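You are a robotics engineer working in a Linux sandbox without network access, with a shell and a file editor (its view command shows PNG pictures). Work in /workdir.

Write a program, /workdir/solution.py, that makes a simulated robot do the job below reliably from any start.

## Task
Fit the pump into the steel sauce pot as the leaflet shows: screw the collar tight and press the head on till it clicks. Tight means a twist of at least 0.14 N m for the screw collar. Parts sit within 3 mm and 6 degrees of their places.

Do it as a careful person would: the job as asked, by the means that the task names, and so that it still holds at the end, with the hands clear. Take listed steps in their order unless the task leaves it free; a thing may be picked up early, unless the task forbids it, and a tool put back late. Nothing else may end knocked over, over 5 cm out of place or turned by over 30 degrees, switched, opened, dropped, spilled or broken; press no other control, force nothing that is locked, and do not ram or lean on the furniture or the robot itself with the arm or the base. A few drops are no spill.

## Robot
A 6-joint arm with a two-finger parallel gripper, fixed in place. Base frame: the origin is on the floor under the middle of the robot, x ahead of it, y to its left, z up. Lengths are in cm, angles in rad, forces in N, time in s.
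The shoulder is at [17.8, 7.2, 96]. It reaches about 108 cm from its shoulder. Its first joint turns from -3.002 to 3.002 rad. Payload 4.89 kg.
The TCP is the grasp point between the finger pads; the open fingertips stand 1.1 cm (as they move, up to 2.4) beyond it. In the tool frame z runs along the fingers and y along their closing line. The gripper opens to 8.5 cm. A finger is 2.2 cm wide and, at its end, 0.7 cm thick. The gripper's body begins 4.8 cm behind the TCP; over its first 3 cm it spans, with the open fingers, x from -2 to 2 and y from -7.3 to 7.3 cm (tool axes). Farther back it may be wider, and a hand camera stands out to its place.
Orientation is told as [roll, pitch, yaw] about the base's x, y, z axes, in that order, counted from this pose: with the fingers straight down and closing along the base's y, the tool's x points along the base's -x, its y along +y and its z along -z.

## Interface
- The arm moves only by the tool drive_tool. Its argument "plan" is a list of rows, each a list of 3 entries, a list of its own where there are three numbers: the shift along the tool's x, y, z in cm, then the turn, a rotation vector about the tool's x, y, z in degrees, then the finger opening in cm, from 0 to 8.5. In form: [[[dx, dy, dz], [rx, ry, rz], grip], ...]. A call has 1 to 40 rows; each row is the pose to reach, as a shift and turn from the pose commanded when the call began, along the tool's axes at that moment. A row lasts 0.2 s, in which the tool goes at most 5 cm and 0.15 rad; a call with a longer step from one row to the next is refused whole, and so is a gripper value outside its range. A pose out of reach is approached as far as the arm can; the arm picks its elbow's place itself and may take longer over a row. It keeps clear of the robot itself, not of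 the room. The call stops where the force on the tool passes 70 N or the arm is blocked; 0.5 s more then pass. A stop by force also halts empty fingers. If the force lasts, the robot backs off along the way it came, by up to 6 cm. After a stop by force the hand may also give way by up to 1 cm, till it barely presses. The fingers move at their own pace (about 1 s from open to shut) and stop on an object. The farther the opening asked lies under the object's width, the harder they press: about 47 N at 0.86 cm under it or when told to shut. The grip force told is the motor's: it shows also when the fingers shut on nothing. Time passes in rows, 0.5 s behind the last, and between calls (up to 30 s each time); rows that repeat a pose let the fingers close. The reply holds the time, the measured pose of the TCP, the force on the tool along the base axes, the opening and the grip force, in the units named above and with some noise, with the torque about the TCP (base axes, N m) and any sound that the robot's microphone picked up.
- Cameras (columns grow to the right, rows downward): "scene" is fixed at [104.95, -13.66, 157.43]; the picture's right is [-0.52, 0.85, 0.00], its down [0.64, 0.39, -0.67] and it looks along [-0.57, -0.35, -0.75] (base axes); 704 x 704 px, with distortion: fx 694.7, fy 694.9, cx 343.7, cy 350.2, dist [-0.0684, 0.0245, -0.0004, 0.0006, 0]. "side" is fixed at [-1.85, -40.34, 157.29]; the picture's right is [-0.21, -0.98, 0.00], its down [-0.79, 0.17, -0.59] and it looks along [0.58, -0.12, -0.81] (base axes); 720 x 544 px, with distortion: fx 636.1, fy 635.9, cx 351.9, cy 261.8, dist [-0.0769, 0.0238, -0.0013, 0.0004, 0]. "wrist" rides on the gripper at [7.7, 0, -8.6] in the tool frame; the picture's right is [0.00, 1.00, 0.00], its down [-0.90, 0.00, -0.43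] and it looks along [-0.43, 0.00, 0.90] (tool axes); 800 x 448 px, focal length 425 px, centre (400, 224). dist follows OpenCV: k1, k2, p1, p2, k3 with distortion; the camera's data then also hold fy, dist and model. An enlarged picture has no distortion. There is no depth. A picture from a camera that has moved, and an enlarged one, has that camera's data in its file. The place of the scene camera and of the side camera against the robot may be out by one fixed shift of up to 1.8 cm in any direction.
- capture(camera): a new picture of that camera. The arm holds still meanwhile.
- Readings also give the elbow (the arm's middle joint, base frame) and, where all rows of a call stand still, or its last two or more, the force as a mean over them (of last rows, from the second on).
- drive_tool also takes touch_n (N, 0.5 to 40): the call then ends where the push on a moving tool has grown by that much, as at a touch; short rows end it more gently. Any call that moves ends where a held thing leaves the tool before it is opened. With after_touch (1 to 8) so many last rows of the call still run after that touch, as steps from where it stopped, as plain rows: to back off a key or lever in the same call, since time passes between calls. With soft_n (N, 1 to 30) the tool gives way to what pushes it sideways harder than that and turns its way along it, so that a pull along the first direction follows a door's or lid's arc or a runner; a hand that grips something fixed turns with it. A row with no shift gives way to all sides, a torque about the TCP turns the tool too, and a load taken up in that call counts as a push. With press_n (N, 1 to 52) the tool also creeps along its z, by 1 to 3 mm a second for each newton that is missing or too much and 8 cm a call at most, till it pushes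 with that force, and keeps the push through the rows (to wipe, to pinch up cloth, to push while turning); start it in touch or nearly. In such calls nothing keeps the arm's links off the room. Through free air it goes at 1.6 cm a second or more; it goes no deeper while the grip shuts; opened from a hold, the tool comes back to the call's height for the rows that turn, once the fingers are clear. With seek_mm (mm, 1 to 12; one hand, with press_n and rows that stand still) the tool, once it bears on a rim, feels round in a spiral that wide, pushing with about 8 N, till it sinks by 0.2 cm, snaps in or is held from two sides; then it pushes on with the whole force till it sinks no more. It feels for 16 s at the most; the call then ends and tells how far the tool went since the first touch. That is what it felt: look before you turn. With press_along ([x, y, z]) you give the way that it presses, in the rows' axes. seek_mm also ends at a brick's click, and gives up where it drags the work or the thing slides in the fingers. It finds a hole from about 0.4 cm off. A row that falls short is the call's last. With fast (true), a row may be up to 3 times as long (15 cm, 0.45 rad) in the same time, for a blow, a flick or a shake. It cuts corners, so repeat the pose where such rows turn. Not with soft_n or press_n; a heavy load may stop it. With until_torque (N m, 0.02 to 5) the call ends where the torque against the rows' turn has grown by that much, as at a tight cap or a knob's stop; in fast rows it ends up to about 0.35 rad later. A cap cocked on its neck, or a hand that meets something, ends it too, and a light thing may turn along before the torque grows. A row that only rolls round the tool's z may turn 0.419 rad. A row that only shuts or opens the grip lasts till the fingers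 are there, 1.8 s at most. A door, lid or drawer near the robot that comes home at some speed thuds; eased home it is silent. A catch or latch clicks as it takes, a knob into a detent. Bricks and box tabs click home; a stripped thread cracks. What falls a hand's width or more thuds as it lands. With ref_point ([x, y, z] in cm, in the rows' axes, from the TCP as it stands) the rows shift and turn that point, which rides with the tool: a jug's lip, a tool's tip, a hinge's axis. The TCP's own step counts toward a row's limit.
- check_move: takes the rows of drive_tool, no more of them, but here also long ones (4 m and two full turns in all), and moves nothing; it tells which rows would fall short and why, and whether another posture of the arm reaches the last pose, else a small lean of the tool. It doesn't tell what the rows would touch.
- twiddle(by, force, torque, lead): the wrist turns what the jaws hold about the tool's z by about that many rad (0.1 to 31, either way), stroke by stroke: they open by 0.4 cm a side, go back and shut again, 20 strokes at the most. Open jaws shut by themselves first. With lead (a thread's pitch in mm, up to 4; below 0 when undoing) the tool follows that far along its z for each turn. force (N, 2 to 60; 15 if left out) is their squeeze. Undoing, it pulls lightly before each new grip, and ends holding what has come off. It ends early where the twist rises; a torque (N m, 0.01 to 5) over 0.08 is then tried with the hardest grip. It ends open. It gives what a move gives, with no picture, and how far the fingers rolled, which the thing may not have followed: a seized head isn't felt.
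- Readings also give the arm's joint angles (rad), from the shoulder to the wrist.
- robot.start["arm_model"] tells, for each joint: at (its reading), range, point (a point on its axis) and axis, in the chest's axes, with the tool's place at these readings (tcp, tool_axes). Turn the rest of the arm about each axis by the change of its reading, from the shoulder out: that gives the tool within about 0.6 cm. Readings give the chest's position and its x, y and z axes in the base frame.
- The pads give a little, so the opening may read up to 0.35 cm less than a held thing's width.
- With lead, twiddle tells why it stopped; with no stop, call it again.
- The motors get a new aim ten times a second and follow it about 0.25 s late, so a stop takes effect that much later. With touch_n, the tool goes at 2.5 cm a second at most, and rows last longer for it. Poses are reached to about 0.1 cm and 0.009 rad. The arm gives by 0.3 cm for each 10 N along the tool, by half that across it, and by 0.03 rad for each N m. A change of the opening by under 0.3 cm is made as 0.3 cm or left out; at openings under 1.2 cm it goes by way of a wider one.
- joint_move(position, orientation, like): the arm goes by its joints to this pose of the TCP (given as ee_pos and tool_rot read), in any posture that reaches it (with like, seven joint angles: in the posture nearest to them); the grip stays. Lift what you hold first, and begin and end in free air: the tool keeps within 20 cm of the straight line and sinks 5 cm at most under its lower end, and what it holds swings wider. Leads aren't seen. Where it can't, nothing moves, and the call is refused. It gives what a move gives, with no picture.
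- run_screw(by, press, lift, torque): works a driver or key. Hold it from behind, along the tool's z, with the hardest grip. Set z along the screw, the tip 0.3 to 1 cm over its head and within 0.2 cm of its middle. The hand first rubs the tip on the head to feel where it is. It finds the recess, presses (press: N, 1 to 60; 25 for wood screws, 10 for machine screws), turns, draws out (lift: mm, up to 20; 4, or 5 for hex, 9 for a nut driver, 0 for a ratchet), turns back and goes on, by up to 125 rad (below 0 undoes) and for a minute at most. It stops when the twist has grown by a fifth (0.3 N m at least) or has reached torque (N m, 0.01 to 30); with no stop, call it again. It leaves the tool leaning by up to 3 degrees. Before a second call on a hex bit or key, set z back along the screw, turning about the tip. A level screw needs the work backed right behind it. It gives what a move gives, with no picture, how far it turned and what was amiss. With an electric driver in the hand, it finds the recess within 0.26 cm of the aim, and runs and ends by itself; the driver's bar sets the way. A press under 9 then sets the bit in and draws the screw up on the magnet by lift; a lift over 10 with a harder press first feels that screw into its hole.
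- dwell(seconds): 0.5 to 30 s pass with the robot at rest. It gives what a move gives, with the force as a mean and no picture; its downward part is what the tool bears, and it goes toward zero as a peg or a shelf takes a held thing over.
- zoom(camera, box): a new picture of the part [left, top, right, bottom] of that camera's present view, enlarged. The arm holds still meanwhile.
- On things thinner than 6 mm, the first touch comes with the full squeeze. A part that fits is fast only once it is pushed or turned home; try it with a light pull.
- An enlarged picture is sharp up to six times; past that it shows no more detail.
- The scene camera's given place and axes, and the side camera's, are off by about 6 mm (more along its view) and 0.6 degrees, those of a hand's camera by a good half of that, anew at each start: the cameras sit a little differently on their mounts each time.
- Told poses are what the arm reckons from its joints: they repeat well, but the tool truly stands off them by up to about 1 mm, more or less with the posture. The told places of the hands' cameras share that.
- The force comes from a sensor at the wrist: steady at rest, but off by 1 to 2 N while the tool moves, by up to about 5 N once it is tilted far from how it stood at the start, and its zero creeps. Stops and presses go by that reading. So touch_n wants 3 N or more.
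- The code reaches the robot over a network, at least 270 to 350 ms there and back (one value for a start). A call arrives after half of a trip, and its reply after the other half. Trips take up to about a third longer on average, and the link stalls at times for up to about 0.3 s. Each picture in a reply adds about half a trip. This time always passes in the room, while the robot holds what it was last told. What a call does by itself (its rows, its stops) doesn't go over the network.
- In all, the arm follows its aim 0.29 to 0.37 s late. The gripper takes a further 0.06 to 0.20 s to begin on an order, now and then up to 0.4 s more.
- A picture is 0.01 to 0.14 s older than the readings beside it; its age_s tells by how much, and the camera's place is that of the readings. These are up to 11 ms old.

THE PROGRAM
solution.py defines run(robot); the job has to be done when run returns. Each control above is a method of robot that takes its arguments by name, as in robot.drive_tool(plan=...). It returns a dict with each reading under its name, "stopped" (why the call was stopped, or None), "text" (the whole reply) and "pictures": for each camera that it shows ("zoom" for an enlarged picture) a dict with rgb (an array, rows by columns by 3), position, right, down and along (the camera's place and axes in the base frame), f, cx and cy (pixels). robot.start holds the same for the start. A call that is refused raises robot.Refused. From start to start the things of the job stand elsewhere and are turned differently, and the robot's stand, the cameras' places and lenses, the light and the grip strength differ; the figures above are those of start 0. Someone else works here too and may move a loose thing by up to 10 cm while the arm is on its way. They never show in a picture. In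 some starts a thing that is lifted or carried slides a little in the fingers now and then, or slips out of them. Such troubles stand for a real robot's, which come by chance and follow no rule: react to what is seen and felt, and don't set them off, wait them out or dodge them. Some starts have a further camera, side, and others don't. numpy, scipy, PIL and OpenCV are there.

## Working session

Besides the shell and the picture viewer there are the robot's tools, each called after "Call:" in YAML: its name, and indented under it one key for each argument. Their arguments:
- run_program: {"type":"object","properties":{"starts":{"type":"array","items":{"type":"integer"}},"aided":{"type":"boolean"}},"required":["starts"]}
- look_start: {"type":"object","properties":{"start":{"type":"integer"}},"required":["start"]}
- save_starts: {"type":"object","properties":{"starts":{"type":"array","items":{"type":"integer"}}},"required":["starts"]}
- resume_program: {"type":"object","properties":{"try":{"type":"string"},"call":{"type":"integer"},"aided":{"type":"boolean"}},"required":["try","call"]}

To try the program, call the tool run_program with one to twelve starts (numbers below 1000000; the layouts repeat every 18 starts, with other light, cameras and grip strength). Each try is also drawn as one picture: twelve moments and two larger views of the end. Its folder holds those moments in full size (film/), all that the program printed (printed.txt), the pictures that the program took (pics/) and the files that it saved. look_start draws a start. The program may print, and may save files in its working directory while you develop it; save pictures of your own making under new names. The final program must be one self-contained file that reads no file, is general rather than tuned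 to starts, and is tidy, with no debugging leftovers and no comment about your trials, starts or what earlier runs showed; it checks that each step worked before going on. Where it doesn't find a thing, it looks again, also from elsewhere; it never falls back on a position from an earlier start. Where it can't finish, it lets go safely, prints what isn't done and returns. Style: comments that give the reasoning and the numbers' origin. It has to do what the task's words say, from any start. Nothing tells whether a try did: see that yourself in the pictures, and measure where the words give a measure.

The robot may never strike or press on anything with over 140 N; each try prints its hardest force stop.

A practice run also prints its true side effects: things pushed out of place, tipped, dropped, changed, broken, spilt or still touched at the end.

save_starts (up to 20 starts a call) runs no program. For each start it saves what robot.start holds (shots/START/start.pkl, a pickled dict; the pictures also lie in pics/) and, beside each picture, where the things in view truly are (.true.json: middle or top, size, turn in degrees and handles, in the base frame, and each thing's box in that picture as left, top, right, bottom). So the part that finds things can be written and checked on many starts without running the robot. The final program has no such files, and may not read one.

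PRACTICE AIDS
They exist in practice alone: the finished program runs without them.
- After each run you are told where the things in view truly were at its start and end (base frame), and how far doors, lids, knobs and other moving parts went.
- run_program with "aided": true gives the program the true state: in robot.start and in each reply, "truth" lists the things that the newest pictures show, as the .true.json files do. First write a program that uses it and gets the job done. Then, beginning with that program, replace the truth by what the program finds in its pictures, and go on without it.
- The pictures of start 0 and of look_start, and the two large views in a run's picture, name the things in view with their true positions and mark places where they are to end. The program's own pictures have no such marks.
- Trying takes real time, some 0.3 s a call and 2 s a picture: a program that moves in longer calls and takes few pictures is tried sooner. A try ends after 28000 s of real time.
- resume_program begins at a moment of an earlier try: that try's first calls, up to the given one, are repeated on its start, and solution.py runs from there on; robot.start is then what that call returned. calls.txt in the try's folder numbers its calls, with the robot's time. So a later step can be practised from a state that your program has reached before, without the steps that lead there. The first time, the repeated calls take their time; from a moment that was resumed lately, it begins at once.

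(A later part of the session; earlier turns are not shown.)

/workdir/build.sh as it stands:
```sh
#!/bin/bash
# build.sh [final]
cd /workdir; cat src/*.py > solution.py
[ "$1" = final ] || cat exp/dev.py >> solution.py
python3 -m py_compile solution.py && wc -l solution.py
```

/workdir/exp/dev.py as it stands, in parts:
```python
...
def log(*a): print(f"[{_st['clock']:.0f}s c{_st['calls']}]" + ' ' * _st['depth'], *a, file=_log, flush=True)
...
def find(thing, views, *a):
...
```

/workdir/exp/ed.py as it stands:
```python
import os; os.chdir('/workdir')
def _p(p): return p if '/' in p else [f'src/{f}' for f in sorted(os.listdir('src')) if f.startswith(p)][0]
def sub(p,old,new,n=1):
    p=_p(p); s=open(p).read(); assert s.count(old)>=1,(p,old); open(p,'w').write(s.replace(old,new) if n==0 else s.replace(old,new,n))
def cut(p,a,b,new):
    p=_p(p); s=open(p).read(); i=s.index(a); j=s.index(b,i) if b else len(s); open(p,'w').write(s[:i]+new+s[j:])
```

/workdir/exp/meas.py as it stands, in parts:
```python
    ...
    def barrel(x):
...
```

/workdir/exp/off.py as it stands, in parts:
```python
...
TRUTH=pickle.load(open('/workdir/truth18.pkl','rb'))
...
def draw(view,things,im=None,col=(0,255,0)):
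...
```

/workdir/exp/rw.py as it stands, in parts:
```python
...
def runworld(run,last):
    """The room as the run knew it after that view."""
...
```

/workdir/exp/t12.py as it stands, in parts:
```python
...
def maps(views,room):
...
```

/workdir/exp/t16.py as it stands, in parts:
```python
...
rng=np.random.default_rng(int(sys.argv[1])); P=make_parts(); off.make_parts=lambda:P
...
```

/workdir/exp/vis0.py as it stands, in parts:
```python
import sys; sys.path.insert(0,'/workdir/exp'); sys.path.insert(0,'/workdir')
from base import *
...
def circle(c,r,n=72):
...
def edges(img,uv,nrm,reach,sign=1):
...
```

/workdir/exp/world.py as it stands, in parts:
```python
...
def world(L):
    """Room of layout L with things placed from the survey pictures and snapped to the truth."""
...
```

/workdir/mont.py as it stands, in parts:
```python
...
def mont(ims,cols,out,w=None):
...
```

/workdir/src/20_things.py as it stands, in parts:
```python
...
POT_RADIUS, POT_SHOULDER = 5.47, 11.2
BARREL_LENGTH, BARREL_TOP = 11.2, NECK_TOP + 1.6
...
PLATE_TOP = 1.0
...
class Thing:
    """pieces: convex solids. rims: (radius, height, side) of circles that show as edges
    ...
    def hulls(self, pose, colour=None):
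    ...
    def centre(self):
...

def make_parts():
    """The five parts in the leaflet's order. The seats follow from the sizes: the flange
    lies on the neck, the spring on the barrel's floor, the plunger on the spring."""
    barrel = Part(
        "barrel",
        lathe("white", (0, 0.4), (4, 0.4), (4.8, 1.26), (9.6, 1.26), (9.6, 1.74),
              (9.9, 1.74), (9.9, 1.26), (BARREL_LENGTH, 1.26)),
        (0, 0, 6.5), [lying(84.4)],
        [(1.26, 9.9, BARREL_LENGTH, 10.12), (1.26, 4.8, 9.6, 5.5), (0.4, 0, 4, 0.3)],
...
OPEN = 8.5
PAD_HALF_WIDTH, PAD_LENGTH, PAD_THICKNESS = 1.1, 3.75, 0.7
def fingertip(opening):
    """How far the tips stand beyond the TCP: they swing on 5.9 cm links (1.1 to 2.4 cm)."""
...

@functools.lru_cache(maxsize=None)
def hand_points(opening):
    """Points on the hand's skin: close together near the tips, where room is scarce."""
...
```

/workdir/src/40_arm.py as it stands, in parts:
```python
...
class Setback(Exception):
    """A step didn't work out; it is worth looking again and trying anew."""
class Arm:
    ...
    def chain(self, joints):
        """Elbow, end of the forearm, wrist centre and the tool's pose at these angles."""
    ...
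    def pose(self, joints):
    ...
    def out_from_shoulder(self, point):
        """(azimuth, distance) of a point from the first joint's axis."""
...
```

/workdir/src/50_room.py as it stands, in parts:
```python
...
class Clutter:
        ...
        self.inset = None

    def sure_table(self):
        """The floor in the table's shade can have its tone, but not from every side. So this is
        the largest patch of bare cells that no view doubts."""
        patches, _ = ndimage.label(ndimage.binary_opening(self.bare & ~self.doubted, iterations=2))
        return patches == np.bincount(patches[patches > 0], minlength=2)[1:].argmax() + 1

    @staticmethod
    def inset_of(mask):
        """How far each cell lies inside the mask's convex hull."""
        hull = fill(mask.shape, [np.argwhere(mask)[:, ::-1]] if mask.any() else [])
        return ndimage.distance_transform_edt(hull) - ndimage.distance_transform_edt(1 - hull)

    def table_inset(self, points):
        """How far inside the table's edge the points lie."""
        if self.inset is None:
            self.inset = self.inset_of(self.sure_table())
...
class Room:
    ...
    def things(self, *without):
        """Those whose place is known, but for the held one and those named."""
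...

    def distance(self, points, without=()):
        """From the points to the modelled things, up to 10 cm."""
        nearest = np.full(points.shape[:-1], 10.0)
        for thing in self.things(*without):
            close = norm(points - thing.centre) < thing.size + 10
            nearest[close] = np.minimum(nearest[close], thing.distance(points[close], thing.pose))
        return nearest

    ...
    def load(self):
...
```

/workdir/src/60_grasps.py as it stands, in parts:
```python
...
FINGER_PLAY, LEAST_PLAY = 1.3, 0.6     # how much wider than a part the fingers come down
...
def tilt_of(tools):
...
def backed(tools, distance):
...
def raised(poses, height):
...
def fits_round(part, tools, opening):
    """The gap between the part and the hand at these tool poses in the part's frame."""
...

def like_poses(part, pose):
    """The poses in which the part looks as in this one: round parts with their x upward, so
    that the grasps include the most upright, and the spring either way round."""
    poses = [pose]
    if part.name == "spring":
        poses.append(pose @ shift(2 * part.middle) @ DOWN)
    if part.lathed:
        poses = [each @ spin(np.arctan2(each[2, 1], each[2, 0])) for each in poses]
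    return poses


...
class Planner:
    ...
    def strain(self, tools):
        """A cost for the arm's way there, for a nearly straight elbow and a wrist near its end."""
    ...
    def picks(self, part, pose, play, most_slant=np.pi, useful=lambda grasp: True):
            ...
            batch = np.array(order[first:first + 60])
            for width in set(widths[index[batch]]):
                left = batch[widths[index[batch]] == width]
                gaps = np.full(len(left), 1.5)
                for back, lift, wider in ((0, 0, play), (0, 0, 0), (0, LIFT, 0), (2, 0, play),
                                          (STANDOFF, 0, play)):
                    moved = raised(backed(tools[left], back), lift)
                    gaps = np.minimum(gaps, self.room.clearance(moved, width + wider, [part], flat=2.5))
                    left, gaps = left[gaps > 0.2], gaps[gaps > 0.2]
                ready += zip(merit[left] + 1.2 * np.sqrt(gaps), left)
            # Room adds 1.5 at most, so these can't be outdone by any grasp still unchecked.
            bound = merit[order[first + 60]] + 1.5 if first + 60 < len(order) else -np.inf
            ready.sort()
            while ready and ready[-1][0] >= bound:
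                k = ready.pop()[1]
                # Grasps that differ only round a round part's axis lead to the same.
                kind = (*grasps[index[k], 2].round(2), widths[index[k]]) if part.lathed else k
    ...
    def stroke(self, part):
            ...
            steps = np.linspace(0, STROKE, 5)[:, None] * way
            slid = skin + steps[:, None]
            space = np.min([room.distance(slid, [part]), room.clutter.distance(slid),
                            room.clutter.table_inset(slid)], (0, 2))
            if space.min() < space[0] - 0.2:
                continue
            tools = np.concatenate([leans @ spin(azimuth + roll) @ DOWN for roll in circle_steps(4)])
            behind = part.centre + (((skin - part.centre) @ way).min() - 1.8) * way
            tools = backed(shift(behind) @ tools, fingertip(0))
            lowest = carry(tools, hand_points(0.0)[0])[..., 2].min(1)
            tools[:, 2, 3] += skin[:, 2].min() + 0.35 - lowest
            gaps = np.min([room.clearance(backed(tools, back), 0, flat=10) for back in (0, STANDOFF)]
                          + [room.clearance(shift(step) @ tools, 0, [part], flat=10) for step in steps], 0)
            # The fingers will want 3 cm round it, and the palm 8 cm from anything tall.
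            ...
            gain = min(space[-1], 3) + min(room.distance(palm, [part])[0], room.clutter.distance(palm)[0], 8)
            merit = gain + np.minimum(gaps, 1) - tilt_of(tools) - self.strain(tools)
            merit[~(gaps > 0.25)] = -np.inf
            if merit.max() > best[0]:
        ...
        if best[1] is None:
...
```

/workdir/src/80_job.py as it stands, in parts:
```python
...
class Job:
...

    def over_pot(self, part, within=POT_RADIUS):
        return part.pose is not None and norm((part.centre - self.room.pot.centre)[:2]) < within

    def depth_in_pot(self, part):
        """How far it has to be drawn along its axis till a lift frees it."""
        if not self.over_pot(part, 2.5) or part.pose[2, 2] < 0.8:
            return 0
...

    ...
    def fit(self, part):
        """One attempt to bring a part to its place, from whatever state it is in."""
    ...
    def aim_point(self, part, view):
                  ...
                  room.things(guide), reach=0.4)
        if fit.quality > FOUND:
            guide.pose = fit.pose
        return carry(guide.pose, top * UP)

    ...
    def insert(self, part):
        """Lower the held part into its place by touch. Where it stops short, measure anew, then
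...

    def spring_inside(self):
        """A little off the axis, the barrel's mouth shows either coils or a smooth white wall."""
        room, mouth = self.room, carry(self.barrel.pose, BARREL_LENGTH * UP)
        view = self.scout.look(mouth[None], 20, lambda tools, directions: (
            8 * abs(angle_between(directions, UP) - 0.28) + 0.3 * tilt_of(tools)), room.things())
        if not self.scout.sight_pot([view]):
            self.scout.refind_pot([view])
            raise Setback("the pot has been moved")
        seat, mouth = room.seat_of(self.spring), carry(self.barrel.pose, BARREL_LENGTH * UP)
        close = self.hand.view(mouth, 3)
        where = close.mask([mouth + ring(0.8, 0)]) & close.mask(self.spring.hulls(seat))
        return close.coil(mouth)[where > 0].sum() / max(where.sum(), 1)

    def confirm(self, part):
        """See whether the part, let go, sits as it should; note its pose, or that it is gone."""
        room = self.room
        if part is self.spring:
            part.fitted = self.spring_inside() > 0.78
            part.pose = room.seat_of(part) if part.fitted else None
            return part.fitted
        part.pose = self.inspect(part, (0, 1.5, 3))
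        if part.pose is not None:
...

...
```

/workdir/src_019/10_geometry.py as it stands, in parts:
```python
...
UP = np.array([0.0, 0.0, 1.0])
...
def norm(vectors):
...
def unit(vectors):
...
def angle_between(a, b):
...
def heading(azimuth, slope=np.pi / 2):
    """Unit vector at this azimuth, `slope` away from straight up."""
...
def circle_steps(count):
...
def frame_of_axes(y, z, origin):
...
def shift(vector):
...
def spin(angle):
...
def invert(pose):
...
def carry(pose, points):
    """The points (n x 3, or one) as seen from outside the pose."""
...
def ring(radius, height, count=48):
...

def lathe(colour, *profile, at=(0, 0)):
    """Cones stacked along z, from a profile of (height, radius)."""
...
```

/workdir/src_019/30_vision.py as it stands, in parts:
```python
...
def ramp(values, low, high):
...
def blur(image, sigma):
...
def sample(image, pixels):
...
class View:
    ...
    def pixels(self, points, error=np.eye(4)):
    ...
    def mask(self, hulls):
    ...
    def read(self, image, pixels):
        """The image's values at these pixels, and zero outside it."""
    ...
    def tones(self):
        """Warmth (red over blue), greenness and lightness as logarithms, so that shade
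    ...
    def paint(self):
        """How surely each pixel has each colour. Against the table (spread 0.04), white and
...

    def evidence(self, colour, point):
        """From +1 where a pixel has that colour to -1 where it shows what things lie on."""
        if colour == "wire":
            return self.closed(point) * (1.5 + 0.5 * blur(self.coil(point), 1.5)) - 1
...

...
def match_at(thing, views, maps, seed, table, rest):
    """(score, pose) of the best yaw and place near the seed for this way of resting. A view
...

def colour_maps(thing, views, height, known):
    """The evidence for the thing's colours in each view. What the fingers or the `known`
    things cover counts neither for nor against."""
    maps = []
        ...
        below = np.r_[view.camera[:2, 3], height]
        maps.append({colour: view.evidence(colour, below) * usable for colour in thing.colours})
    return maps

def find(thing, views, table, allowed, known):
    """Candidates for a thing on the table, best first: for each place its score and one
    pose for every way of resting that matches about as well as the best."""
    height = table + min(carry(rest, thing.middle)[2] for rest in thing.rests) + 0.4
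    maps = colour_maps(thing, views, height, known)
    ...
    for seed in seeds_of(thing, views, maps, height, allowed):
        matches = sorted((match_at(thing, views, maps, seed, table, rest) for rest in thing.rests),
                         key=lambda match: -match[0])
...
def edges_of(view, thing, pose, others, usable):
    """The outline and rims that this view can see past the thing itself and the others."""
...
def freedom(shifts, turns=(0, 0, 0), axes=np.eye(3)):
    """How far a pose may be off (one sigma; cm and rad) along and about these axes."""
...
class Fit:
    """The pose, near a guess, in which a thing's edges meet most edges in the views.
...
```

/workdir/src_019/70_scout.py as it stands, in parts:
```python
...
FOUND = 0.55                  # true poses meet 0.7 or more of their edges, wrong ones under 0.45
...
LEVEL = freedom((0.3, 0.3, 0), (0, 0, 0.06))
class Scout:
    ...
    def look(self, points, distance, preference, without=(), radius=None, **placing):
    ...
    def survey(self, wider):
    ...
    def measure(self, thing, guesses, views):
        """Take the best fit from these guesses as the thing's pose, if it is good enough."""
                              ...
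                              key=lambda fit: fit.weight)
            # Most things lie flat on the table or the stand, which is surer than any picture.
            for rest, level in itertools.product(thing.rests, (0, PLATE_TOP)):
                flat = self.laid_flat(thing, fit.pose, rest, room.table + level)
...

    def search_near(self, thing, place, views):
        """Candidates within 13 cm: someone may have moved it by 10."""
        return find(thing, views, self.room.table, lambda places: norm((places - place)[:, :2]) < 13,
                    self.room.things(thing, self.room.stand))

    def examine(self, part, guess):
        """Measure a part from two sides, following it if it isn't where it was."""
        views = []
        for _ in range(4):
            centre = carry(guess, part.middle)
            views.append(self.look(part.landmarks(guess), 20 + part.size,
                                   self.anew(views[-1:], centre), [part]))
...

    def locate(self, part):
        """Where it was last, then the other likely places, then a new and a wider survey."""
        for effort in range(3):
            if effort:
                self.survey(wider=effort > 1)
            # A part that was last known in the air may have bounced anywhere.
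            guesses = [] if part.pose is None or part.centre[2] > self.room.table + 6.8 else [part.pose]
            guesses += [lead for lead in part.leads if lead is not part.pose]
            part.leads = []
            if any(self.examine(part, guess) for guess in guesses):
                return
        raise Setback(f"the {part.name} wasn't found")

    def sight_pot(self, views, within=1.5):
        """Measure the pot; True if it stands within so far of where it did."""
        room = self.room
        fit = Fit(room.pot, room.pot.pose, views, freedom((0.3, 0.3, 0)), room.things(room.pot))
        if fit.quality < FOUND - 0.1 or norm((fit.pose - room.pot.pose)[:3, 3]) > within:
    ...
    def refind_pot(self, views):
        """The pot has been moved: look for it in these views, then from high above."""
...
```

View /workdir/view/a.png

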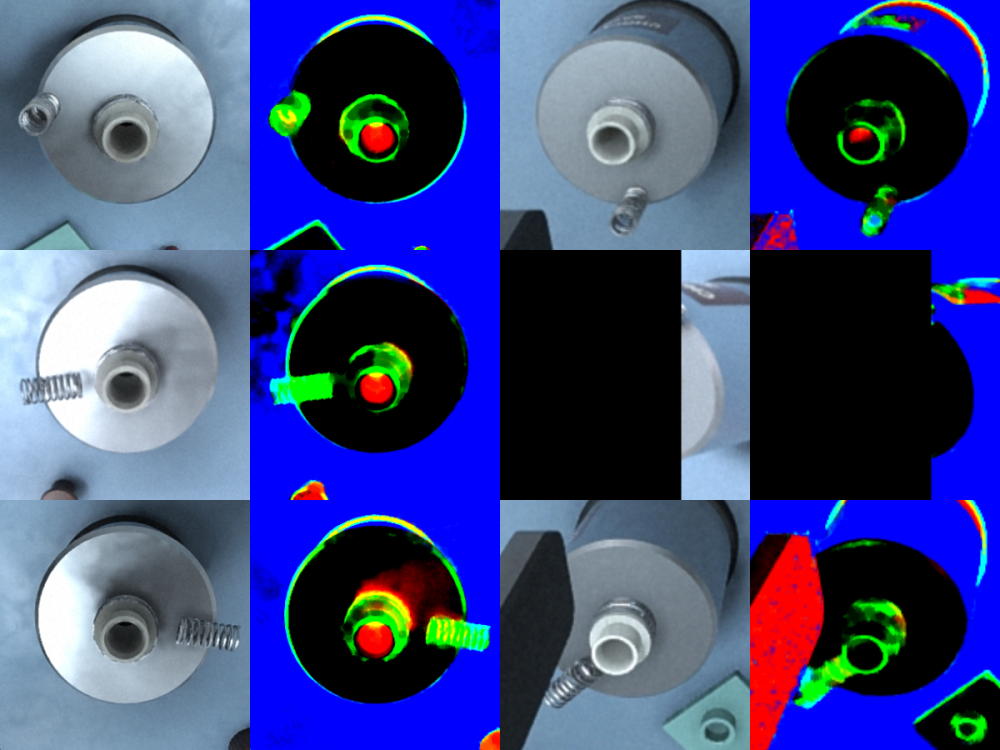

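```bash
cd /workdir && cat > /tmp/e4.py <<'E'
import sys; sys.path.insert(0,'/workdir/exp')
from ed import *
cut('80','    def spring_inside(self):','    def confirm','''    def spring_inside(self):
        """Seen through the barrel's mouth, a little off the axis, the spring's top coil is at
        least 1.6 times as light as the shaded wall round it; the bare wall is even."""
        room, mouth = self.room, carry(self.barrel.pose, BARREL_LENGTH * UP)
        view = self.scout.look(mouth[None], 20, lambda tools, directions: (
            8 * abs(angle_between(directions, UP) - 0.28) + 0.3 * tilt_of(tools)), room.things())
        if not self.scout.sight_pot([view]):
            self.scout.refind_pot([view])
            raise Setback("the pot has been moved")
        mouth = carry(self.barrel.pose, BARREL_LENGTH * UP)
        close = self.hand.view(mouth, 3)
        opening, light = close.mask([mouth + ring(0.85, 0)]), blur(close.tones[..., 2], 2)
        # The spring has 2.5 mm of play in the barrel.
        top = np.r_[mouth[:2], room.table + self.plunger.seat]
        tops = top + np.r_[[0 * UP], ring(0.12, 0, 6), ring(0.25, 0, 12)]
        coil, wall = (close.pixels(tops[:, None] + ring(radius, 0)) for radius in (0.66, 0.9))
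        seen = close.read(opening, coil) * close.read(opening, wall)
        steps = ((sample(light, coil) - sample(light, wall)) * seen).sum(1) / (seen.sum(1) + 3)
        return steps.max() > np.log(1.28)

''')
sub('80','self.spring_inside() > 0.78','self.spring_inside()')
sub('30','''    def evidence(self, colour, point):
        """From +1 where a pixel has that colour to -1 where it shows what things lie on."""
''','''    def evidence(self, colour, point, on_steel):
        """From +1 where a pixel has that colour to -1 where it shows what things lie on."""
        if on_steel:
            return 2 * (self.coil(point) if colour == "wire" else self.paint[colour]) - 1
''')
sub('30','def colour_maps(thing, views, height, known):','def colour_maps(thing, views, height, known, on_steel):')
sub('30','''        maps.append({colour: view.evidence(colour, below) * usable for colour in thing.colours})''','''        maps.append({colour: view.evidence(colour, below, on_steel) * usable
                     for colour in thing.colours})''')
sub('30','''def find(thing, views, table, allowed, known):
    """Candidates for a thing on the table, best first: for each place its score and one
    pose for every way of resting that matches about as well as the best."""
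    height = table + min(''','''def find(thing, views, level, allowed, known, on_steel=False):
    """Candidates for a thing lying on that level, best first: for each place its score and
    one pose for every way of resting that matches about as well as the best."""
    height = level + min(''')
sub('30','colour_maps(thing, views, height, known)\n','colour_maps(thing, views, height, known, on_steel)\n')
sub('30','match_at(thing, views, maps, seed, table, rest) for','match_at(thing, views, maps, seed, level, rest) for')
sub('70','''            # Most things lie flat on the table or the stand, which is surer than any picture.
            for rest, level in itertools.product(thing.rests, (0, PLATE_TOP)):''','''            # Most things lie flat on the table, the stand or the pot, which is surer than any picture.
            for rest, level in itertools.product(thing.rests, (0, PLATE_TOP, POT_SHOULDER)):''')
sub('70','''                        break
        if fit.quality > FOUND:''','''                        break
            # The spring's outline also fits a stretch of the plunger.
            if room.distance(carry(fit.pose, [thing.middle]), (thing, room.stand))[0] < 0.2:
                return False
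        if fit.quality > FOUND:''')
cut('70','    def search_near(','    def examine','''    def search_near(self, thing, place, views):
        """Candidates on the pot's shoulder if the place is up there, and else on the table
        within 13 cm: someone may have moved the thing by 10."""
        room = self.room
        if place[2] > room.table + POT_SHOULDER:
            return find(thing, views, room.table + POT_SHOULDER,
                        lambda places: abs(norm((places - room.pot.centre)[:, :2]) - 4.5) < 2.2, (), True)
        return find(thing, views, room.table, lambda places: norm((places - place)[:, :2]) < 13,
                    room.things(thing, room.stand))

''')
cut('70','    def locate(','    def sight_pot','''    def locate(self, part):
        """Where it was last, then the other likely places, then a new and a wider survey. A part
        that fell may have bounced anywhere, or have come to rest on the pot."""
        room = self.room
        for effort in range(3):
            if effort:
                self.survey(wider=effort > 1)
            fell = part.pose is None or part.centre[2] > room.table + 6.8
            guesses = [part.pose] * (not fell) + [lead for lead in part.leads if lead is not part.pose]
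            if effort == 1 or effort == 0 and fell and (part.pose is None or room.over_pot(part, 10)):
                guesses.append(raised(room.pot.pose, POT_SHOULDER))
            part.leads = []
            if any(self.examine(part, guess) for guess in guesses):
                return
        raise Setback(f"the {part.name} wasn't found")

''')
cut('80','    def over_pot(','    def depth_in_pot','')
sub('80','self.over_pot(','self.room.over_pot(',0)
sub('50','''    def distance(self, points, without=()):''','''    def over_pot(self, part, within=POT_RADIUS):
        return part.pose is not None and norm((part.centre - self.pot.centre)[:2]) < within

    def distance(self, points, without=()):''')
cut('60','@functools.lru_cache(maxsize=None)\ndef grasps_of','def like_poses','''def pinches_across(part):
    """Poses of the fingertips with the pads closing across the part's axis, each with its width,
    its slant (the approach's angle from the part's top) and a merit. A lying part is taken at
    about 45 degrees, so the hand leans 45 degrees the other way when the part is upright, and
    no second grip is needed."""
    for (rank, (radius, bottom, top, reach)), degrees, aside, flip in itertools.product(
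            enumerate(part.grips), (0, 12, 25, 36, 45, 54, 70, 90, 100, 110, 126, 135, 155, 180),
            (-0.8, -0.5, -0.3, 0, 0.15, 0.3, 0.45), (1, -1)):
        slant, halfway = np.radians(degrees), (bottom + top) / 2
        corner = reach - bottom + PAD_HALF_WIDTH * np.sin(slant)
        level = np.interp(degrees, (60, 61, 119, 120), (bottom + corner, halfway, halfway, top - corner))
        tips = frame_of_axes([0, flip, 0], -heading(0, slant), (aside, 0, level))
        x, _, z = carry(invert(tips), np.arange(bottom + 0.05, top, 0.1)[:, None] * UP).T
        # The length of the axis between the pads; less is counted close to their edges.
        between = ramp(-abs(x), -PAD_HALF_WIDTH, -0.6) * ramp(-z, 0, 0.3) * (-z < PAD_LENGTH)
        contact = 0.1 * between.sum()
        if contact >= 0.35:
            merit = min(contact, 1.6) - 0.6 * slant - 0.4 * rank - 0.2 * abs(aside) * np.cos(slant) ** 2
            yield tips, 2 * radius, slant, merit


def pinches_endways(part):
    """The same with the pads on a round part's two ends: for one that has rolled up against
    something, which leaves no room for a finger behind it."""
    low, high = part.corners[:, 2].min(), part.corners[:, 2].max()
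    if part.lathed and high < OPEN - FINGER_PLAY:
        for aside, beyond, flip in itertools.product((-0.7, 0, 0.7), (0.1, 0.4), (1, -1)):
            tips = frame_of_axes([0, 0, flip], [-1, 0, 0], (-beyond, aside, (low + high) / 2))
            yield tips, low + high, np.pi / 2, beyond - 0.5 * abs(aside) - 2


@functools.lru_cache(maxsize=None)
def grasps_of(part):
    """Tool poses all round the part, in its frame; the width at each, its slant and a merit."""
    tools, rows = [], []
    for tips, width, slant, merit in itertools.chain(pinches_across(part), pinches_endways(part)):
        around = spin(circle_steps(36)) @ backed(tips, fingertip(width))
        unlike = around[:1] if part.lathed else around
        clear = np.full(len(around), True) & (fits_round(part, unlike, width + 0.15) > 0)
        for back in (0, 1, 2.5):
            clear &= fits_round(part, backed(unlike, back), width + FINGER_PLAY) > 0.05
        # The camera measures best from beside the part's free end, and with the spout toward it.
        merits = merit - 1.5 * np.maximum(around[:, 2, 0], 0) + 0.6 * (not part.lathed) * around[:, 0, 0]
        tools.append(around[clear])
        rows += [(width, slant, each) for each in merits[clear]]
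    return np.concatenate(tools), *np.transpose(rows)


''')
E
python /tmp/e4.py && ./build.sh && cat exp/t16.py && cd exp && cat > t24.py <<'E'
from rw import *
import io
for run,n,sc_,ins in pickle.load(open('springs.pkl','rb')):
    if run[-3:] not in('112','116','118','113','119'): continue
    room,sc,pl,V=runworld(run,n+9); sp=room.parts[1]; sp.fitted=False; room.parts[2].pose=None
    top=carry(room.pot.pose,13*UP)
    good=[v for k,v in V.items() if k>=n-1 and v.f<430 and v.read(v.free,v.pixels(top+ring(5,0))).mean()>.8][:2]
    tr=[t['centre'] for t in good[0].truth if 'spring' in t['name']]
    for views in (good[:1],good):
        f=sc.search_near(sp,top,views); print(run[-3:],[v.n for v in views],tr,[(round(s,2),carry(p[0],sp.middle).round(1)) for s,p in f[:3]])
    print('  ',[(sc.measure(sp,p,good),sp.centre) for s,p in f[:2]])
E
python t24.py
```

```text
2297 solution.py
from world import *
import off
rng=np.random.default_rng(int(sys.argv[1])); P=make_parts(); off.make_parts=lambda:P
import world as W
for L in map(int,sys.argv[3:]):
    for p in P: p.fitted=False
    room,sc,pl,views=world(L)
    for p in room.parts:
      if p.name in sys.argv[2]:
        for ri,rest in enumerate(p.rests):
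          if rest[2,2]>.9: continue
          for rep in range(2):
            while 1:
                pose=shift(room.pot.pose[:3,3]+rng.uniform(7,20)*heading(rng.uniform(0,7)))@spin(rng.uniform(0,7))@rest
                pts=carry(pose,p.corners)
                if room.distance(pts,[p]).min()>0 and room.clutter.distance(pts).min()>0 and room.clutter.table_inset(pts).min()>0: break
            p.pose=pose; out=f'L{L} {p.name} rest{ri} gap{min(room.distance(pts,[p]).min(),room.clutter.distance(pts).min()):.1f}'; t=time.time()
            for k in range(6):
                pick=pl.pick(p); kind=''
                if pick is None:
                    try: a,b=pl.stroke(p)
                    except Setback: from t6 import hmap; im=hmap(room,p.centre,20,8); cv2.putText(im,f'{L} {p.name}',(3,20),0,.7,(0,255,255),2); cv2.imwrite(f'/tmp/none_{L}_{p.name}{ri}{rep}.png',im); out+=f' NONE pot{room.pot.distance(pts,room.pot.pose).min():.1f} cl{room.clutter.distance(pts).min():.1f}'; break
                    p.pose=shift(0.75*(b-a)[:3,3])@p.pose; out+=f' push t{np.degrees(tilt_of(a)):.0f}'; continue
                out+=f' {kind} w{pick.width:.1f} s{180-np.degrees(angle_between(pick[1][:3,2],UP)):.0f} t{np.degrees(tilt_of(pick[0]@pick[1])):.0f}'
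                if pl.insertion(p,invert(pick.grasp),pick.width) is not None: break
                q=pl.laying(p,pick.grasp,pick.width); out+=f' ->{np.degrees(angle_between(q[:3,2],UP)):.0f}'
                if p.name=='head' and abs(q[2,2])<.05:
                    r=p.rests[1] if q[2,1]<0 else p.rests[2]
                    q=shift(np.r_[carry(q,p.middle)[:2],74])@spin(np.arctan2(q[1,2],q[0,2])-np.arctan2(r[1,2],r[0,2]))@r
                p.pose=q
            print(out,f'({time.time()-t:.0f}s)',flush=True)
      p.pose=room.seat_of(p); p.fitted=True
112 [30] [[49.2, -51.4, 87.0]] [(0.81, array([ 49.1, -51.4,  86.8]))]
112 [30, 32] [[49.2, -51.4, 87.0]] [(0.93, array([ 49.1, -51.4,  86.8]))]
   [(True, array([ 49.23, -51.41,  86.85]))]
113 [35] [[46.1, 63.7, 74.8]] [(0.53, array([43.6, 58.6, 86.9]))]
113 [35, 37] [[46.1, 63.7, 74.8]] [(0.58, array([43.6, 58.5, 86.9])), (0.52, array([40.2, 49.9, 86.9]))]
   [(False, array([46.05, 63.73, 74.75])), (False, array([46.05, 63.73, 74.75]))]
113 [51] [[38.0, 56.0, 84.0]] []
113 [51, 56] [[38.0, 56.0, 84.0]] [(0.45, array([40.1, 49.8, 86.9]))]
   [(False, array([68.11, 33.03, 74.75]))]
116 [35] [[47.6, 40.8, 86.0]] [(0.79, array([47.8, 40.8, 85.9]))]
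116 [35, 40] [[47.6, 40.8, 86.0]] [(0.83, array([47.7, 40.7, 85.9]))]
   [(False, array([50.36, 63.89, 75.89]))]
118 [35] [[64.1, -46.6, 86.0]] [(0.84, array([ 64.1, -46.7,  85.9]))]
118 [35, 43] [[64.1, -46.6, 86.0]] [(1.02, array([ 64.2, -46.7,  85.9]))]
   [(True, array([ 64.12, -46.65,  85.95]))]
119 [27] [[38.4, 41.1, 74.8]] []
119 [27, 32] [[38.4, 41.1, 74.8]] [(0.5, array([47.9, 46.1, 87. ]))]
   [(False, array([41.1 , 63.82, 76.77]))]
```

```bash
cd /workdir && cat > /tmp/e5.py <<'E'
import sys; sys.path.insert(0,'/workdir/exp')
from ed import *
cut('60','    low, high = part.corners','@functools.lru','''    length = part.corners[:, 2].max()
    if part.lathed and length < OPEN - FINGER_PLAY:
        for aside, beyond, flip in itertools.product((-0.7, 0, 0.7), (0.1, 0.4), (1, -1)):
            tips = frame_of_axes([0, 0, flip], [-1, 0, 0], (-beyond, aside, length / 2))
            yield tips, length, np.pi / 2, beyond - 0.5 * abs(aside) - 2


''')
s=open('exp/t16.py').read()
s=s.replace("room.clutter.table_inset(pts).min()>0: break","""room.clutter.table_inset(pts).min()>0:
                    way=carry(spin(rng.choice([-1,1])*np.pi/2+rng.uniform(-.5,.5)),unit(pose[:3,2]*[1,1,0]+1e-3*heading(1.)))*.15
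                    for _ in range(200):
                        q=pts+way
                        if room.clutter.table_inset(q).min()<2: break
                        if room.distance(q,[p]).min()<0 or room.clutter.distance(q).min()<-.5: way=None; break
                        pts=q; pose=shift(way)@pose
                    if way is None: break""").replace("if rest[2,2]>.9: continue","if abs(rest[2,2])>.9: continue")
s=s.replace("gap{min(room.distance(pts,[p]).min(),room.clutter.distance(pts).min()):.1f}","{'thing' if room.distance(pts,[p]).min()<.2 else 'clut'}")
open('exp/t25.py','w').write(s)
E
python /tmp/e5.py; nproc; cd exp; rm -f /tmp/none_*; for g in "0 1 2 3 4" "5 6 7 8" "9 10 11 12 13" "14 15 16 17"; do (OMP_NUM_THREADS=1 timeout 550 python t25.py 1 spring,plunger,collar $g > /tmp/t25_${g%% *}.txt 2>&1 &) ; done; sleep 420; cat /tmp/t25_*.txt | wc -l; cat /tmp/t25_*.txt | grep -c push;  grep -h -E "NONE|Error|Setback" /tmp/t25_*.txt; pgrep -f t25.py
```

```text
2
108
8
L0 spring rest1 clut NONE pot23.6 cl-0.2 (6s)
L2 spring rest1 thing NONE pot0.1 cl23.9 (15s)
L2 plunger rest1 thing NONE pot0.1 cl28.6 (8s)
L3 plunger rest1 clut NONE pot6.0 cl-0.4 (5s)
L14 spring rest1 clut NONE pot22.6 cl-0.3 (3s)
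L14 plunger rest1 clut push t40 NONE pot28.2 cl-0.2 (2s)
L15 spring rest1 thing NONE pot0.1 cl21.9 (14s)
L15 spring rest1 clut NONE pot24.7 cl-0.2 (7s)
L17 plunger rest1 thing NONE pot0.1 cl3.2 (5s)
L17 plunger rest1 clut NONE pot7.7 cl-0.5 (2s)
L17 collar rest1 clut NONE pot1.5 cl-0.4 (2s)
L5 spring rest1 thing NONE pot0.1 cl13.5 (13s)
L6 spring rest1 clut NONE pot12.3 cl-0.4 (6s)
L6 spring rest1 thing push t40 NONE pot0.1 cl10.2 (20s)
L6 plunger rest1 thing NONE pot0.1 cl4.5 (5s)
L7 spring rest1 thing NONE pot0.0 cl19.2 (17s)
L7 spring rest1 thing NONE pot0.1 cl28.6 (13s)
L8 spring rest1 clut NONE pot11.6 cl-0.2 (6s)
L8 collar rest1 clut NONE pot8.3 cl-0.4 (4s)
L9 plunger rest1 thing NONE pot0.1 cl26.7 (9s)
L12 spring rest1 thing NONE pot2.6 cl24.8 (14s)
L13 spring rest1 thing NONE pot0.0 cl3.9 (5s)
L13 spring rest1 thing NONE pot5.2 cl22.4 (6s)
L13 plunger rest1 clut NONE pot14.1 cl-0.4 (3s)
```

```bash
cd /workdir && cat > /tmp/e6.py <<'E'
import sys; sys.path.insert(0,'/workdir/exp')
from ed import *
sub('60','itertools.product((-0.7, 0, 0.7), (0.1, 0.4), (1, -1))','itertools.product(np.linspace(-0.7, 0.7, 5), (0, 0.2, 0.4), (1, -1))')
sub('60','left, gaps = left[gaps > 0.2], gaps[gaps > 0.2]','left, gaps = left[gaps > play / 6.5], gaps[gaps > play / 6.5]')
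sub('60','''            tools = backed(shift(behind) @ tools, fingertip(0))
''','''            tools = np.concatenate([backed(shift(behind + aside * np.cross(UP, way)) @ tools, fingertip(0))
                                    for aside in (0, -0.7, 0.7)])
''')
sub('60','''            merit = gain + np.minimum(gaps, 1) - tilt_of(tools) - self.strain(tools)
''','''            off_centre = np.arange(len(tools)) >= len(tools) / 3
            merit = gain + np.minimum(gaps, 1) - tilt_of(tools) - self.strain(tools) - 1.5 * off_centre
''')
E
python /tmp/e6.py; cd exp; rm -f /tmp/none_* /tmp/t25_*; for g in "0 1 2 3 4" "5 6 7 8" "9 10 11 12 13" "14 15 16 17"; do (OMP_NUM_THREADS=1 timeout 570 python t25.py 1 spring,plunger,collar $g > /tmp/t25_${g%% *}.txt 2>&1 ) & done; wait; cat /tmp/t25_*.txt | wc -l; cat /tmp/t25_*.txt | grep -c push;  grep -h -E "NONE|Error|Setback" /tmp/t25_*.txt; python -c "
from off import *
mont([cv2.imread(f) for f in sorted(glob.glob('/tmp/none_*'))],6,'/workdir/view/a.png',1300)"
```

```text
108
4
L0 spring rest1 clut NONE pot23.6 cl-0.2 (8s)
L3 plunger rest1 clut NONE pot6.0 cl-0.4 (9s)
L14 spring rest1 clut NONE pot22.6 cl-0.3 (5s)
L14 plunger rest1 clut push t40 NONE pot28.2 cl-0.2 (4s)
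L15 spring rest1 clut NONE pot24.7 cl-0.2 (10s)
L17 plunger rest1 thing NONE pot0.1 cl3.2 (8s)
L17 plunger rest1 clut NONE pot7.7 cl-0.5 (4s)
L17 collar rest1 clut NONE pot1.5 cl-0.4 (3s)
L5 spring rest1 thing NONE pot0.1 cl13.5 (22s)
L6 spring rest1 clut NONE pot12.3 cl-0.4 (8s)
L6 plunger rest1 thing NONE pot0.1 cl4.5 (11s)
L8 spring rest1 clut NONE pot11.6 cl-0.2 (13s)
L8 collar rest1 clut NONE pot8.3 cl-0.4 (7s)
L13 spring rest1 thing NONE pot0.0 cl3.9 (6s)
L13 plunger rest1 clut NONE pot14.1 cl-0.4 (4s)
```

View /workdir/view/a.png

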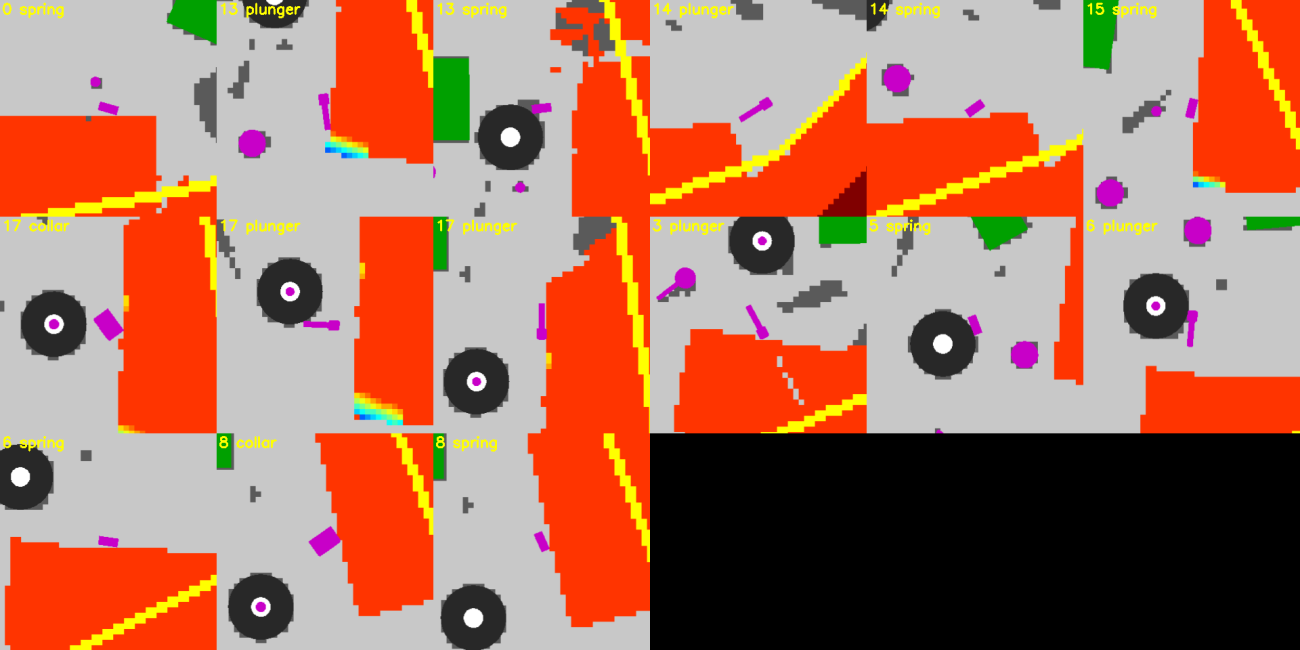

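```bash
cd /workdir && cat > /tmp/e7.py <<'E'
import sys; sys.path.insert(0,'/workdir/exp')
from ed import *
sub('10','def lathe(colour','''class Tent:
    """A prism that stands on z = 0, with its ridge along x."""

    def __init__(self, colour, length, depth, height):
        self.colour, self.length, self.height = colour, length, height
        self.normal = unit([height, depth / 2])
        self.corners = np.array([(x, y, z) for x in (-length / 2, length / 2)
                                 for y, z in ((-depth / 2, 0), (depth / 2, 0), (0, height))])

    def distance(self, points):
        x, y, z = np.moveaxis(points, -1, 0)
        return np.max([abs(x) - self.length / 2, z - self.height,
                       self.normal[0] * abs(y) + self.normal[1] * (z - self.height)], 0)


def lathe(colour''')
sub('20','def make_parts','''def make_leaflet():
    """It stands close behind the pot, leaning back by 20 degrees."""
    return Thing("leaflet", [Tent("white", 42, 19.3, 26.5)], (0, 0, 0), [-UP], lathed=False, fuzz=0.12)


def make_parts''')
E
python /tmp/e7.py; cd exp; cat > t26.py <<'E'
from world import *
out=[]
for L in range(18):
    room,sc,pl,views=world(L); lf=make_leaflet(); t=time.time()
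    f=find(lf,views,74.,lambda p:norm((p-room.pot.centre)[:,:2])<60,room.things())
    fits=[Fit(lf,p[0],views,freedom((1,1,0),(0,0,.08)),room.things(),reach=3) for s,p in f[:3]]
    fits=[Fit(lf,g.pose,views,LEVEL,room.things()) for g in fits]
    print(L,[(round(s,2),round(g.quality,2),g.pose[:2,3].round(1)) for (s,p),g in zip(f,fits)],[v['centre'][:2] for k,v in TRUTH[L].items() if 'leaf' in k],round(time.time()-t))
    if fits and L%3==1:
        g=max(fits,key=lambda g:g.quality); v=max(views,key=lambda v:(v.mask(lf.hulls(g.pose))*v.free).sum()); out.append(draw(v,[(lf,g.pose)],col=(0,0,255)))
mont(out,3,'/workdir/view/a.png',1500)
E
python t26.py
```

```text
0 [] [] 1
1 [] [] 0
2 [] [] 0
3 [] [] 0
4 [] [] 0
5 [] [] 0
6 [] [] 0
7 [] [[72.3, 40.8]] 0
8 [] [] 0
9 [] [] 0
10 [] [] 0
11 [(0.39, 0.17, array([82., 31.])), (0.37, 0.3, array([73.3, 40.3]))] [[71.0, 40.8]] 1
12 [] [] 0
13 [] [] 0
14 [] [] 0
15 [] [[72.3, 61.5]] 0
16 [(0.35, 0.26, array([75.9, 43.8]))] [] 1
17 [(0.39, 0.21, array([79. , 46.3])), (0.35, 0.3, array([85.1, 29.8]))] [] 1
```

View /workdir/view/a.png

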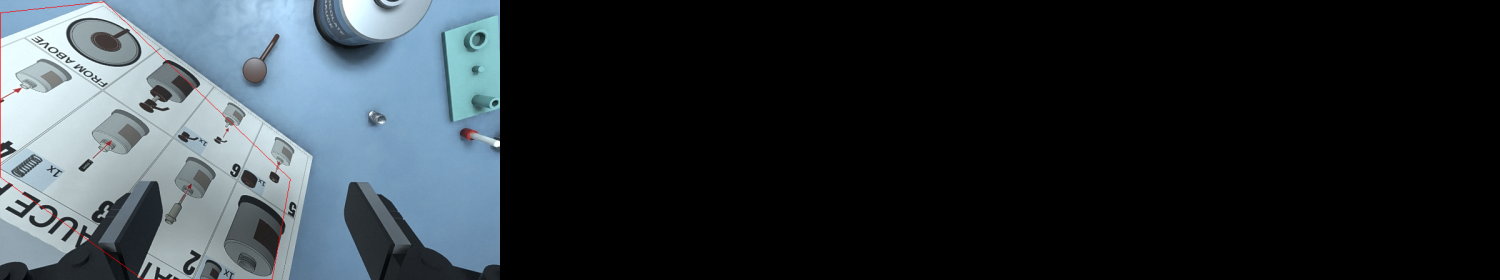

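```bash
cd /workdir && cat > /tmp/e8.py <<'E'
import sys; sys.path.insert(0,'/workdir/exp')
from ed import *
sub('50','''    @staticmethod
    def look_up''','''    def straight_foot(self, length, near):
        """Where the table best ends at a straight edge of that length, as seen from the robot:
        a pose in the edge's middle, with y toward what stands there."""
        hidden = (self.seen & ~self.clear[0]).astype(np.float32) - self.bare
        window = self.cells[:61, :61] - self.cells[30, 30]
        outward, best = self.arm.out_from_shoulder(near)[0], (-np.inf, None)
        for yaw in outward - np.pi / 2 + np.radians(np.arange(-90, 90, 2)):
            x, y, _ = np.moveaxis(carry(spin(-yaw), window), -1, 0)
            inside = (abs(x) < length / 2) & (abs(y - 2) < 2)
            around = (abs(x) < length / 2 + 3) & (abs(y - 0.5) < 3.5) & ~inside
            scores = cv2.filter2D(hidden, -1, inside / inside.sum() - around / around.sum())
            scores[norm(self.cells - near) > length] = -np.inf
            if scores.max() > best[0]:
                best = scores.max(), shift(self.cells.reshape(-1, 3)[scores.argmax()]) @ spin(yaw)
        return best[1]

    @staticmethod
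    def look_up''')
E
python /tmp/e8.py; cd exp; cat > t26.py <<'E'
from rw import *
out=[]
runs=['023_start%d'%s for s in range(100,112)]+['024_start%d'%s for s in range(112,118)]
for run in runs:
    room,sc,pl,V=runworld(run,11); lf=make_leaflet(); t=time.time(); views=list(V.values())[:5]; L=int(run[-3:])%18
    g0=room.clutter.straight_foot(42,room.pot.centre)@shift([0,9.65,0])
    g=Fit(lf,g0,views,freedom((1,1,0),(0,0,.04)),room.things(),reach=2.5)
    print(L,round(g.quality,2),g0[:2,3].round(1),g.pose[:2,3].round(1),np.degrees(np.arctan2(g.pose[1,0],g.pose[0,0])).round(),[v['centre'][:2]+[v['yaw']] for k,v in TRUTH[L].items() if 'leaf' in k],round(time.time()-t))
    if L%3==1:
        v=max(views,key=lambda v:(v.mask(lf.hulls(g.pose))*v.free).sum()); im=v.rgb[:,:,::-1].copy()
        for q in v.pixels(edges_of(v,lf,g.pose,room.things(),v.free)[0]): cv2.circle(im,tuple(map(int,q)),3,(0,0,255),-1)
        out.append(im)
mont(out,3,'/workdir/view/a.png',1500)
E
python t26.py
```

```text
10 0.78 [ 73.6 -77.6] [ 73.2 -77.6] -176.0 [] 0
11 0.55 [71.6 39.8] [71.3 40.7] -85.0 [[71.0, 40.8, -85.0]] 1
12 0.62 [72.6 62.2] [72.6 61.4] -95.0 [] 0
13 0.66 [74.6 55.2] [74.5 54.8] -95.0 [] 0
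14 0.72 [ 51.8 -90.6] [ 51.7 -90.8] -176.0 [] 0
15 0.63 [72.6 62.3] [72.4 61.4] -95.0 [[72.3, 61.5, -95.0]] 0
16 0.57 [73.6 44.1] [73.5 44.7] -84.0 [] 0
17 0.69 [73.7 50.8] [73.7 49.9] -93.0 [] 0
0 0.67 [ 42.2 -88.6] [ 42.9 -89.2] 179.0 [] 0
1 0.73 [ 45.5 -82.3] [ 45.  -82.1] 166.0 [] 0
2 0.76 [ 47.3 -85.7] [ 47.9 -85.2] -179.0 [] 0
3 0.72 [ 64.3 -79.5] [ 64.3 -79.6] 170.0 [] 0
4 0.69 [ 43.2 -81.6] [ 43.2 -81.4] 176.0 [] 0
5 0.69 [69.6 69. ] [70.3 69. ] -99.0 [] 0
6 0.76 [ 65.6 -83.6] [ 65.3 -83.3] 177.0 [] 0
7 0.54 [72.2 40.9] [72.5 40.8] -72.0 [[72.3, 40.8, -72.0]] 0
8 0.63 [74.4 63.2] [74.1 63.7] -77.0 [] 0
9 0.65 [ 46.9 -92.6] [ 47.  -92.7] -141.0 [] 0
```

View /workdir/view/a.png

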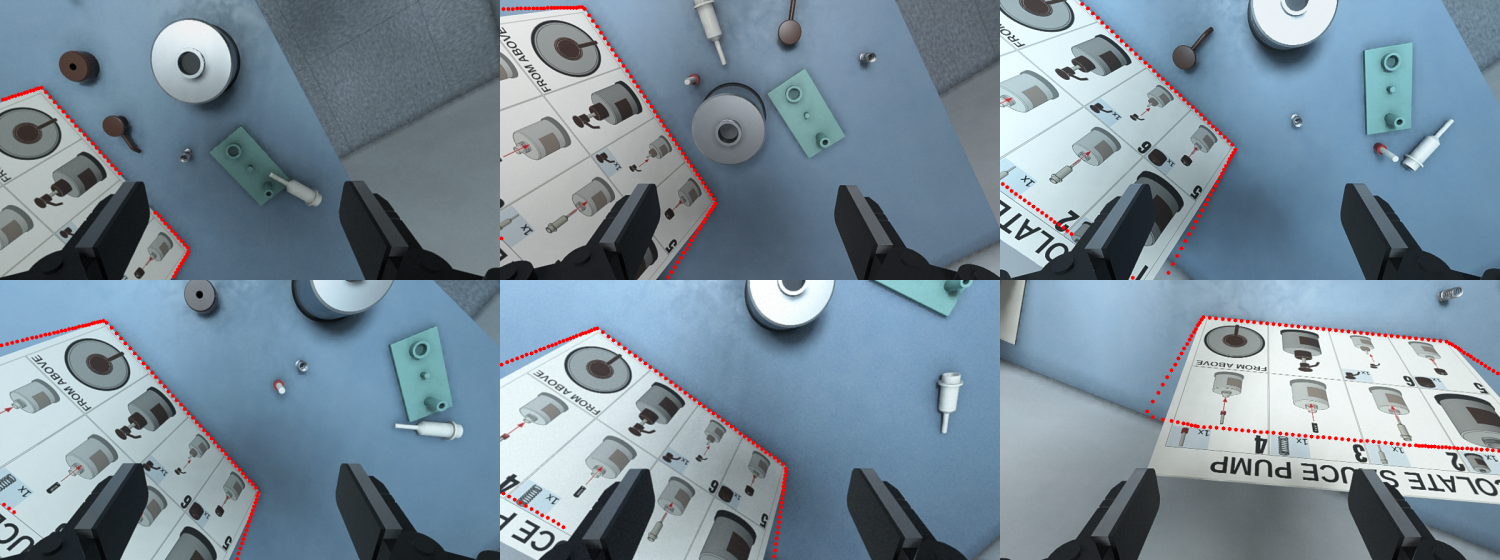

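```bash
cd /workdir/exp; cat > t27.py <<'E'
from rw import *
for run in ['023_start106','023_start109','024_start115','023_start101']:
    room,sc,pl,V=runworld(run,11); views=list(V.values())[:5]
    g0=room.clutter.straight_foot(42,room.pot.centre)@shift([0,9.65,0]); r=[]
    for y in (1.5,2,2.5,2.75,3,3.5,4,4.5,5):
        lf=make_leaflet(); c=lf.pieces[0].corners; c[c[:,2]>1,1]=y; lf.pieces[0].distance=lambda p:1+0*p[...,0]
        r.append((y,round(Fit(lf,g0,views,freedom((1,1,0),(0,0,.04)),room.things(),reach=2.5).quality,2)))
    print(r)
E
python t27.py
```

```text
[(1.5, 0.66), (2, 0.65), (2.5, 0.67), (2.75, 0.68), (3, 0.7), (3.5, 0.74), (4, 0.79), (4.5, 0.8), (5, 0.79)]
[(1.5, 0.76), (2, 0.77), (2.5, 0.79), (2.75, 0.8), (3, 0.81), (3.5, 0.83), (4, 0.87), (4.5, 0.88), (5, 0.85)]
[(1.5, 0.59), (2, 0.62), (2.5, 0.69), (2.75, 0.65), (3, 0.68), (3.5, 0.67), (4, 0.71), (4.5, 0.76), (5, 0.71)]
[(1.5, 0.57), (2, 0.68), (2.5, 0.63), (2.75, 0.67), (3, 0.64), (3.5, 0.67), (4, 0.69), (4.5, 0.71), (5, 0.64)]
```

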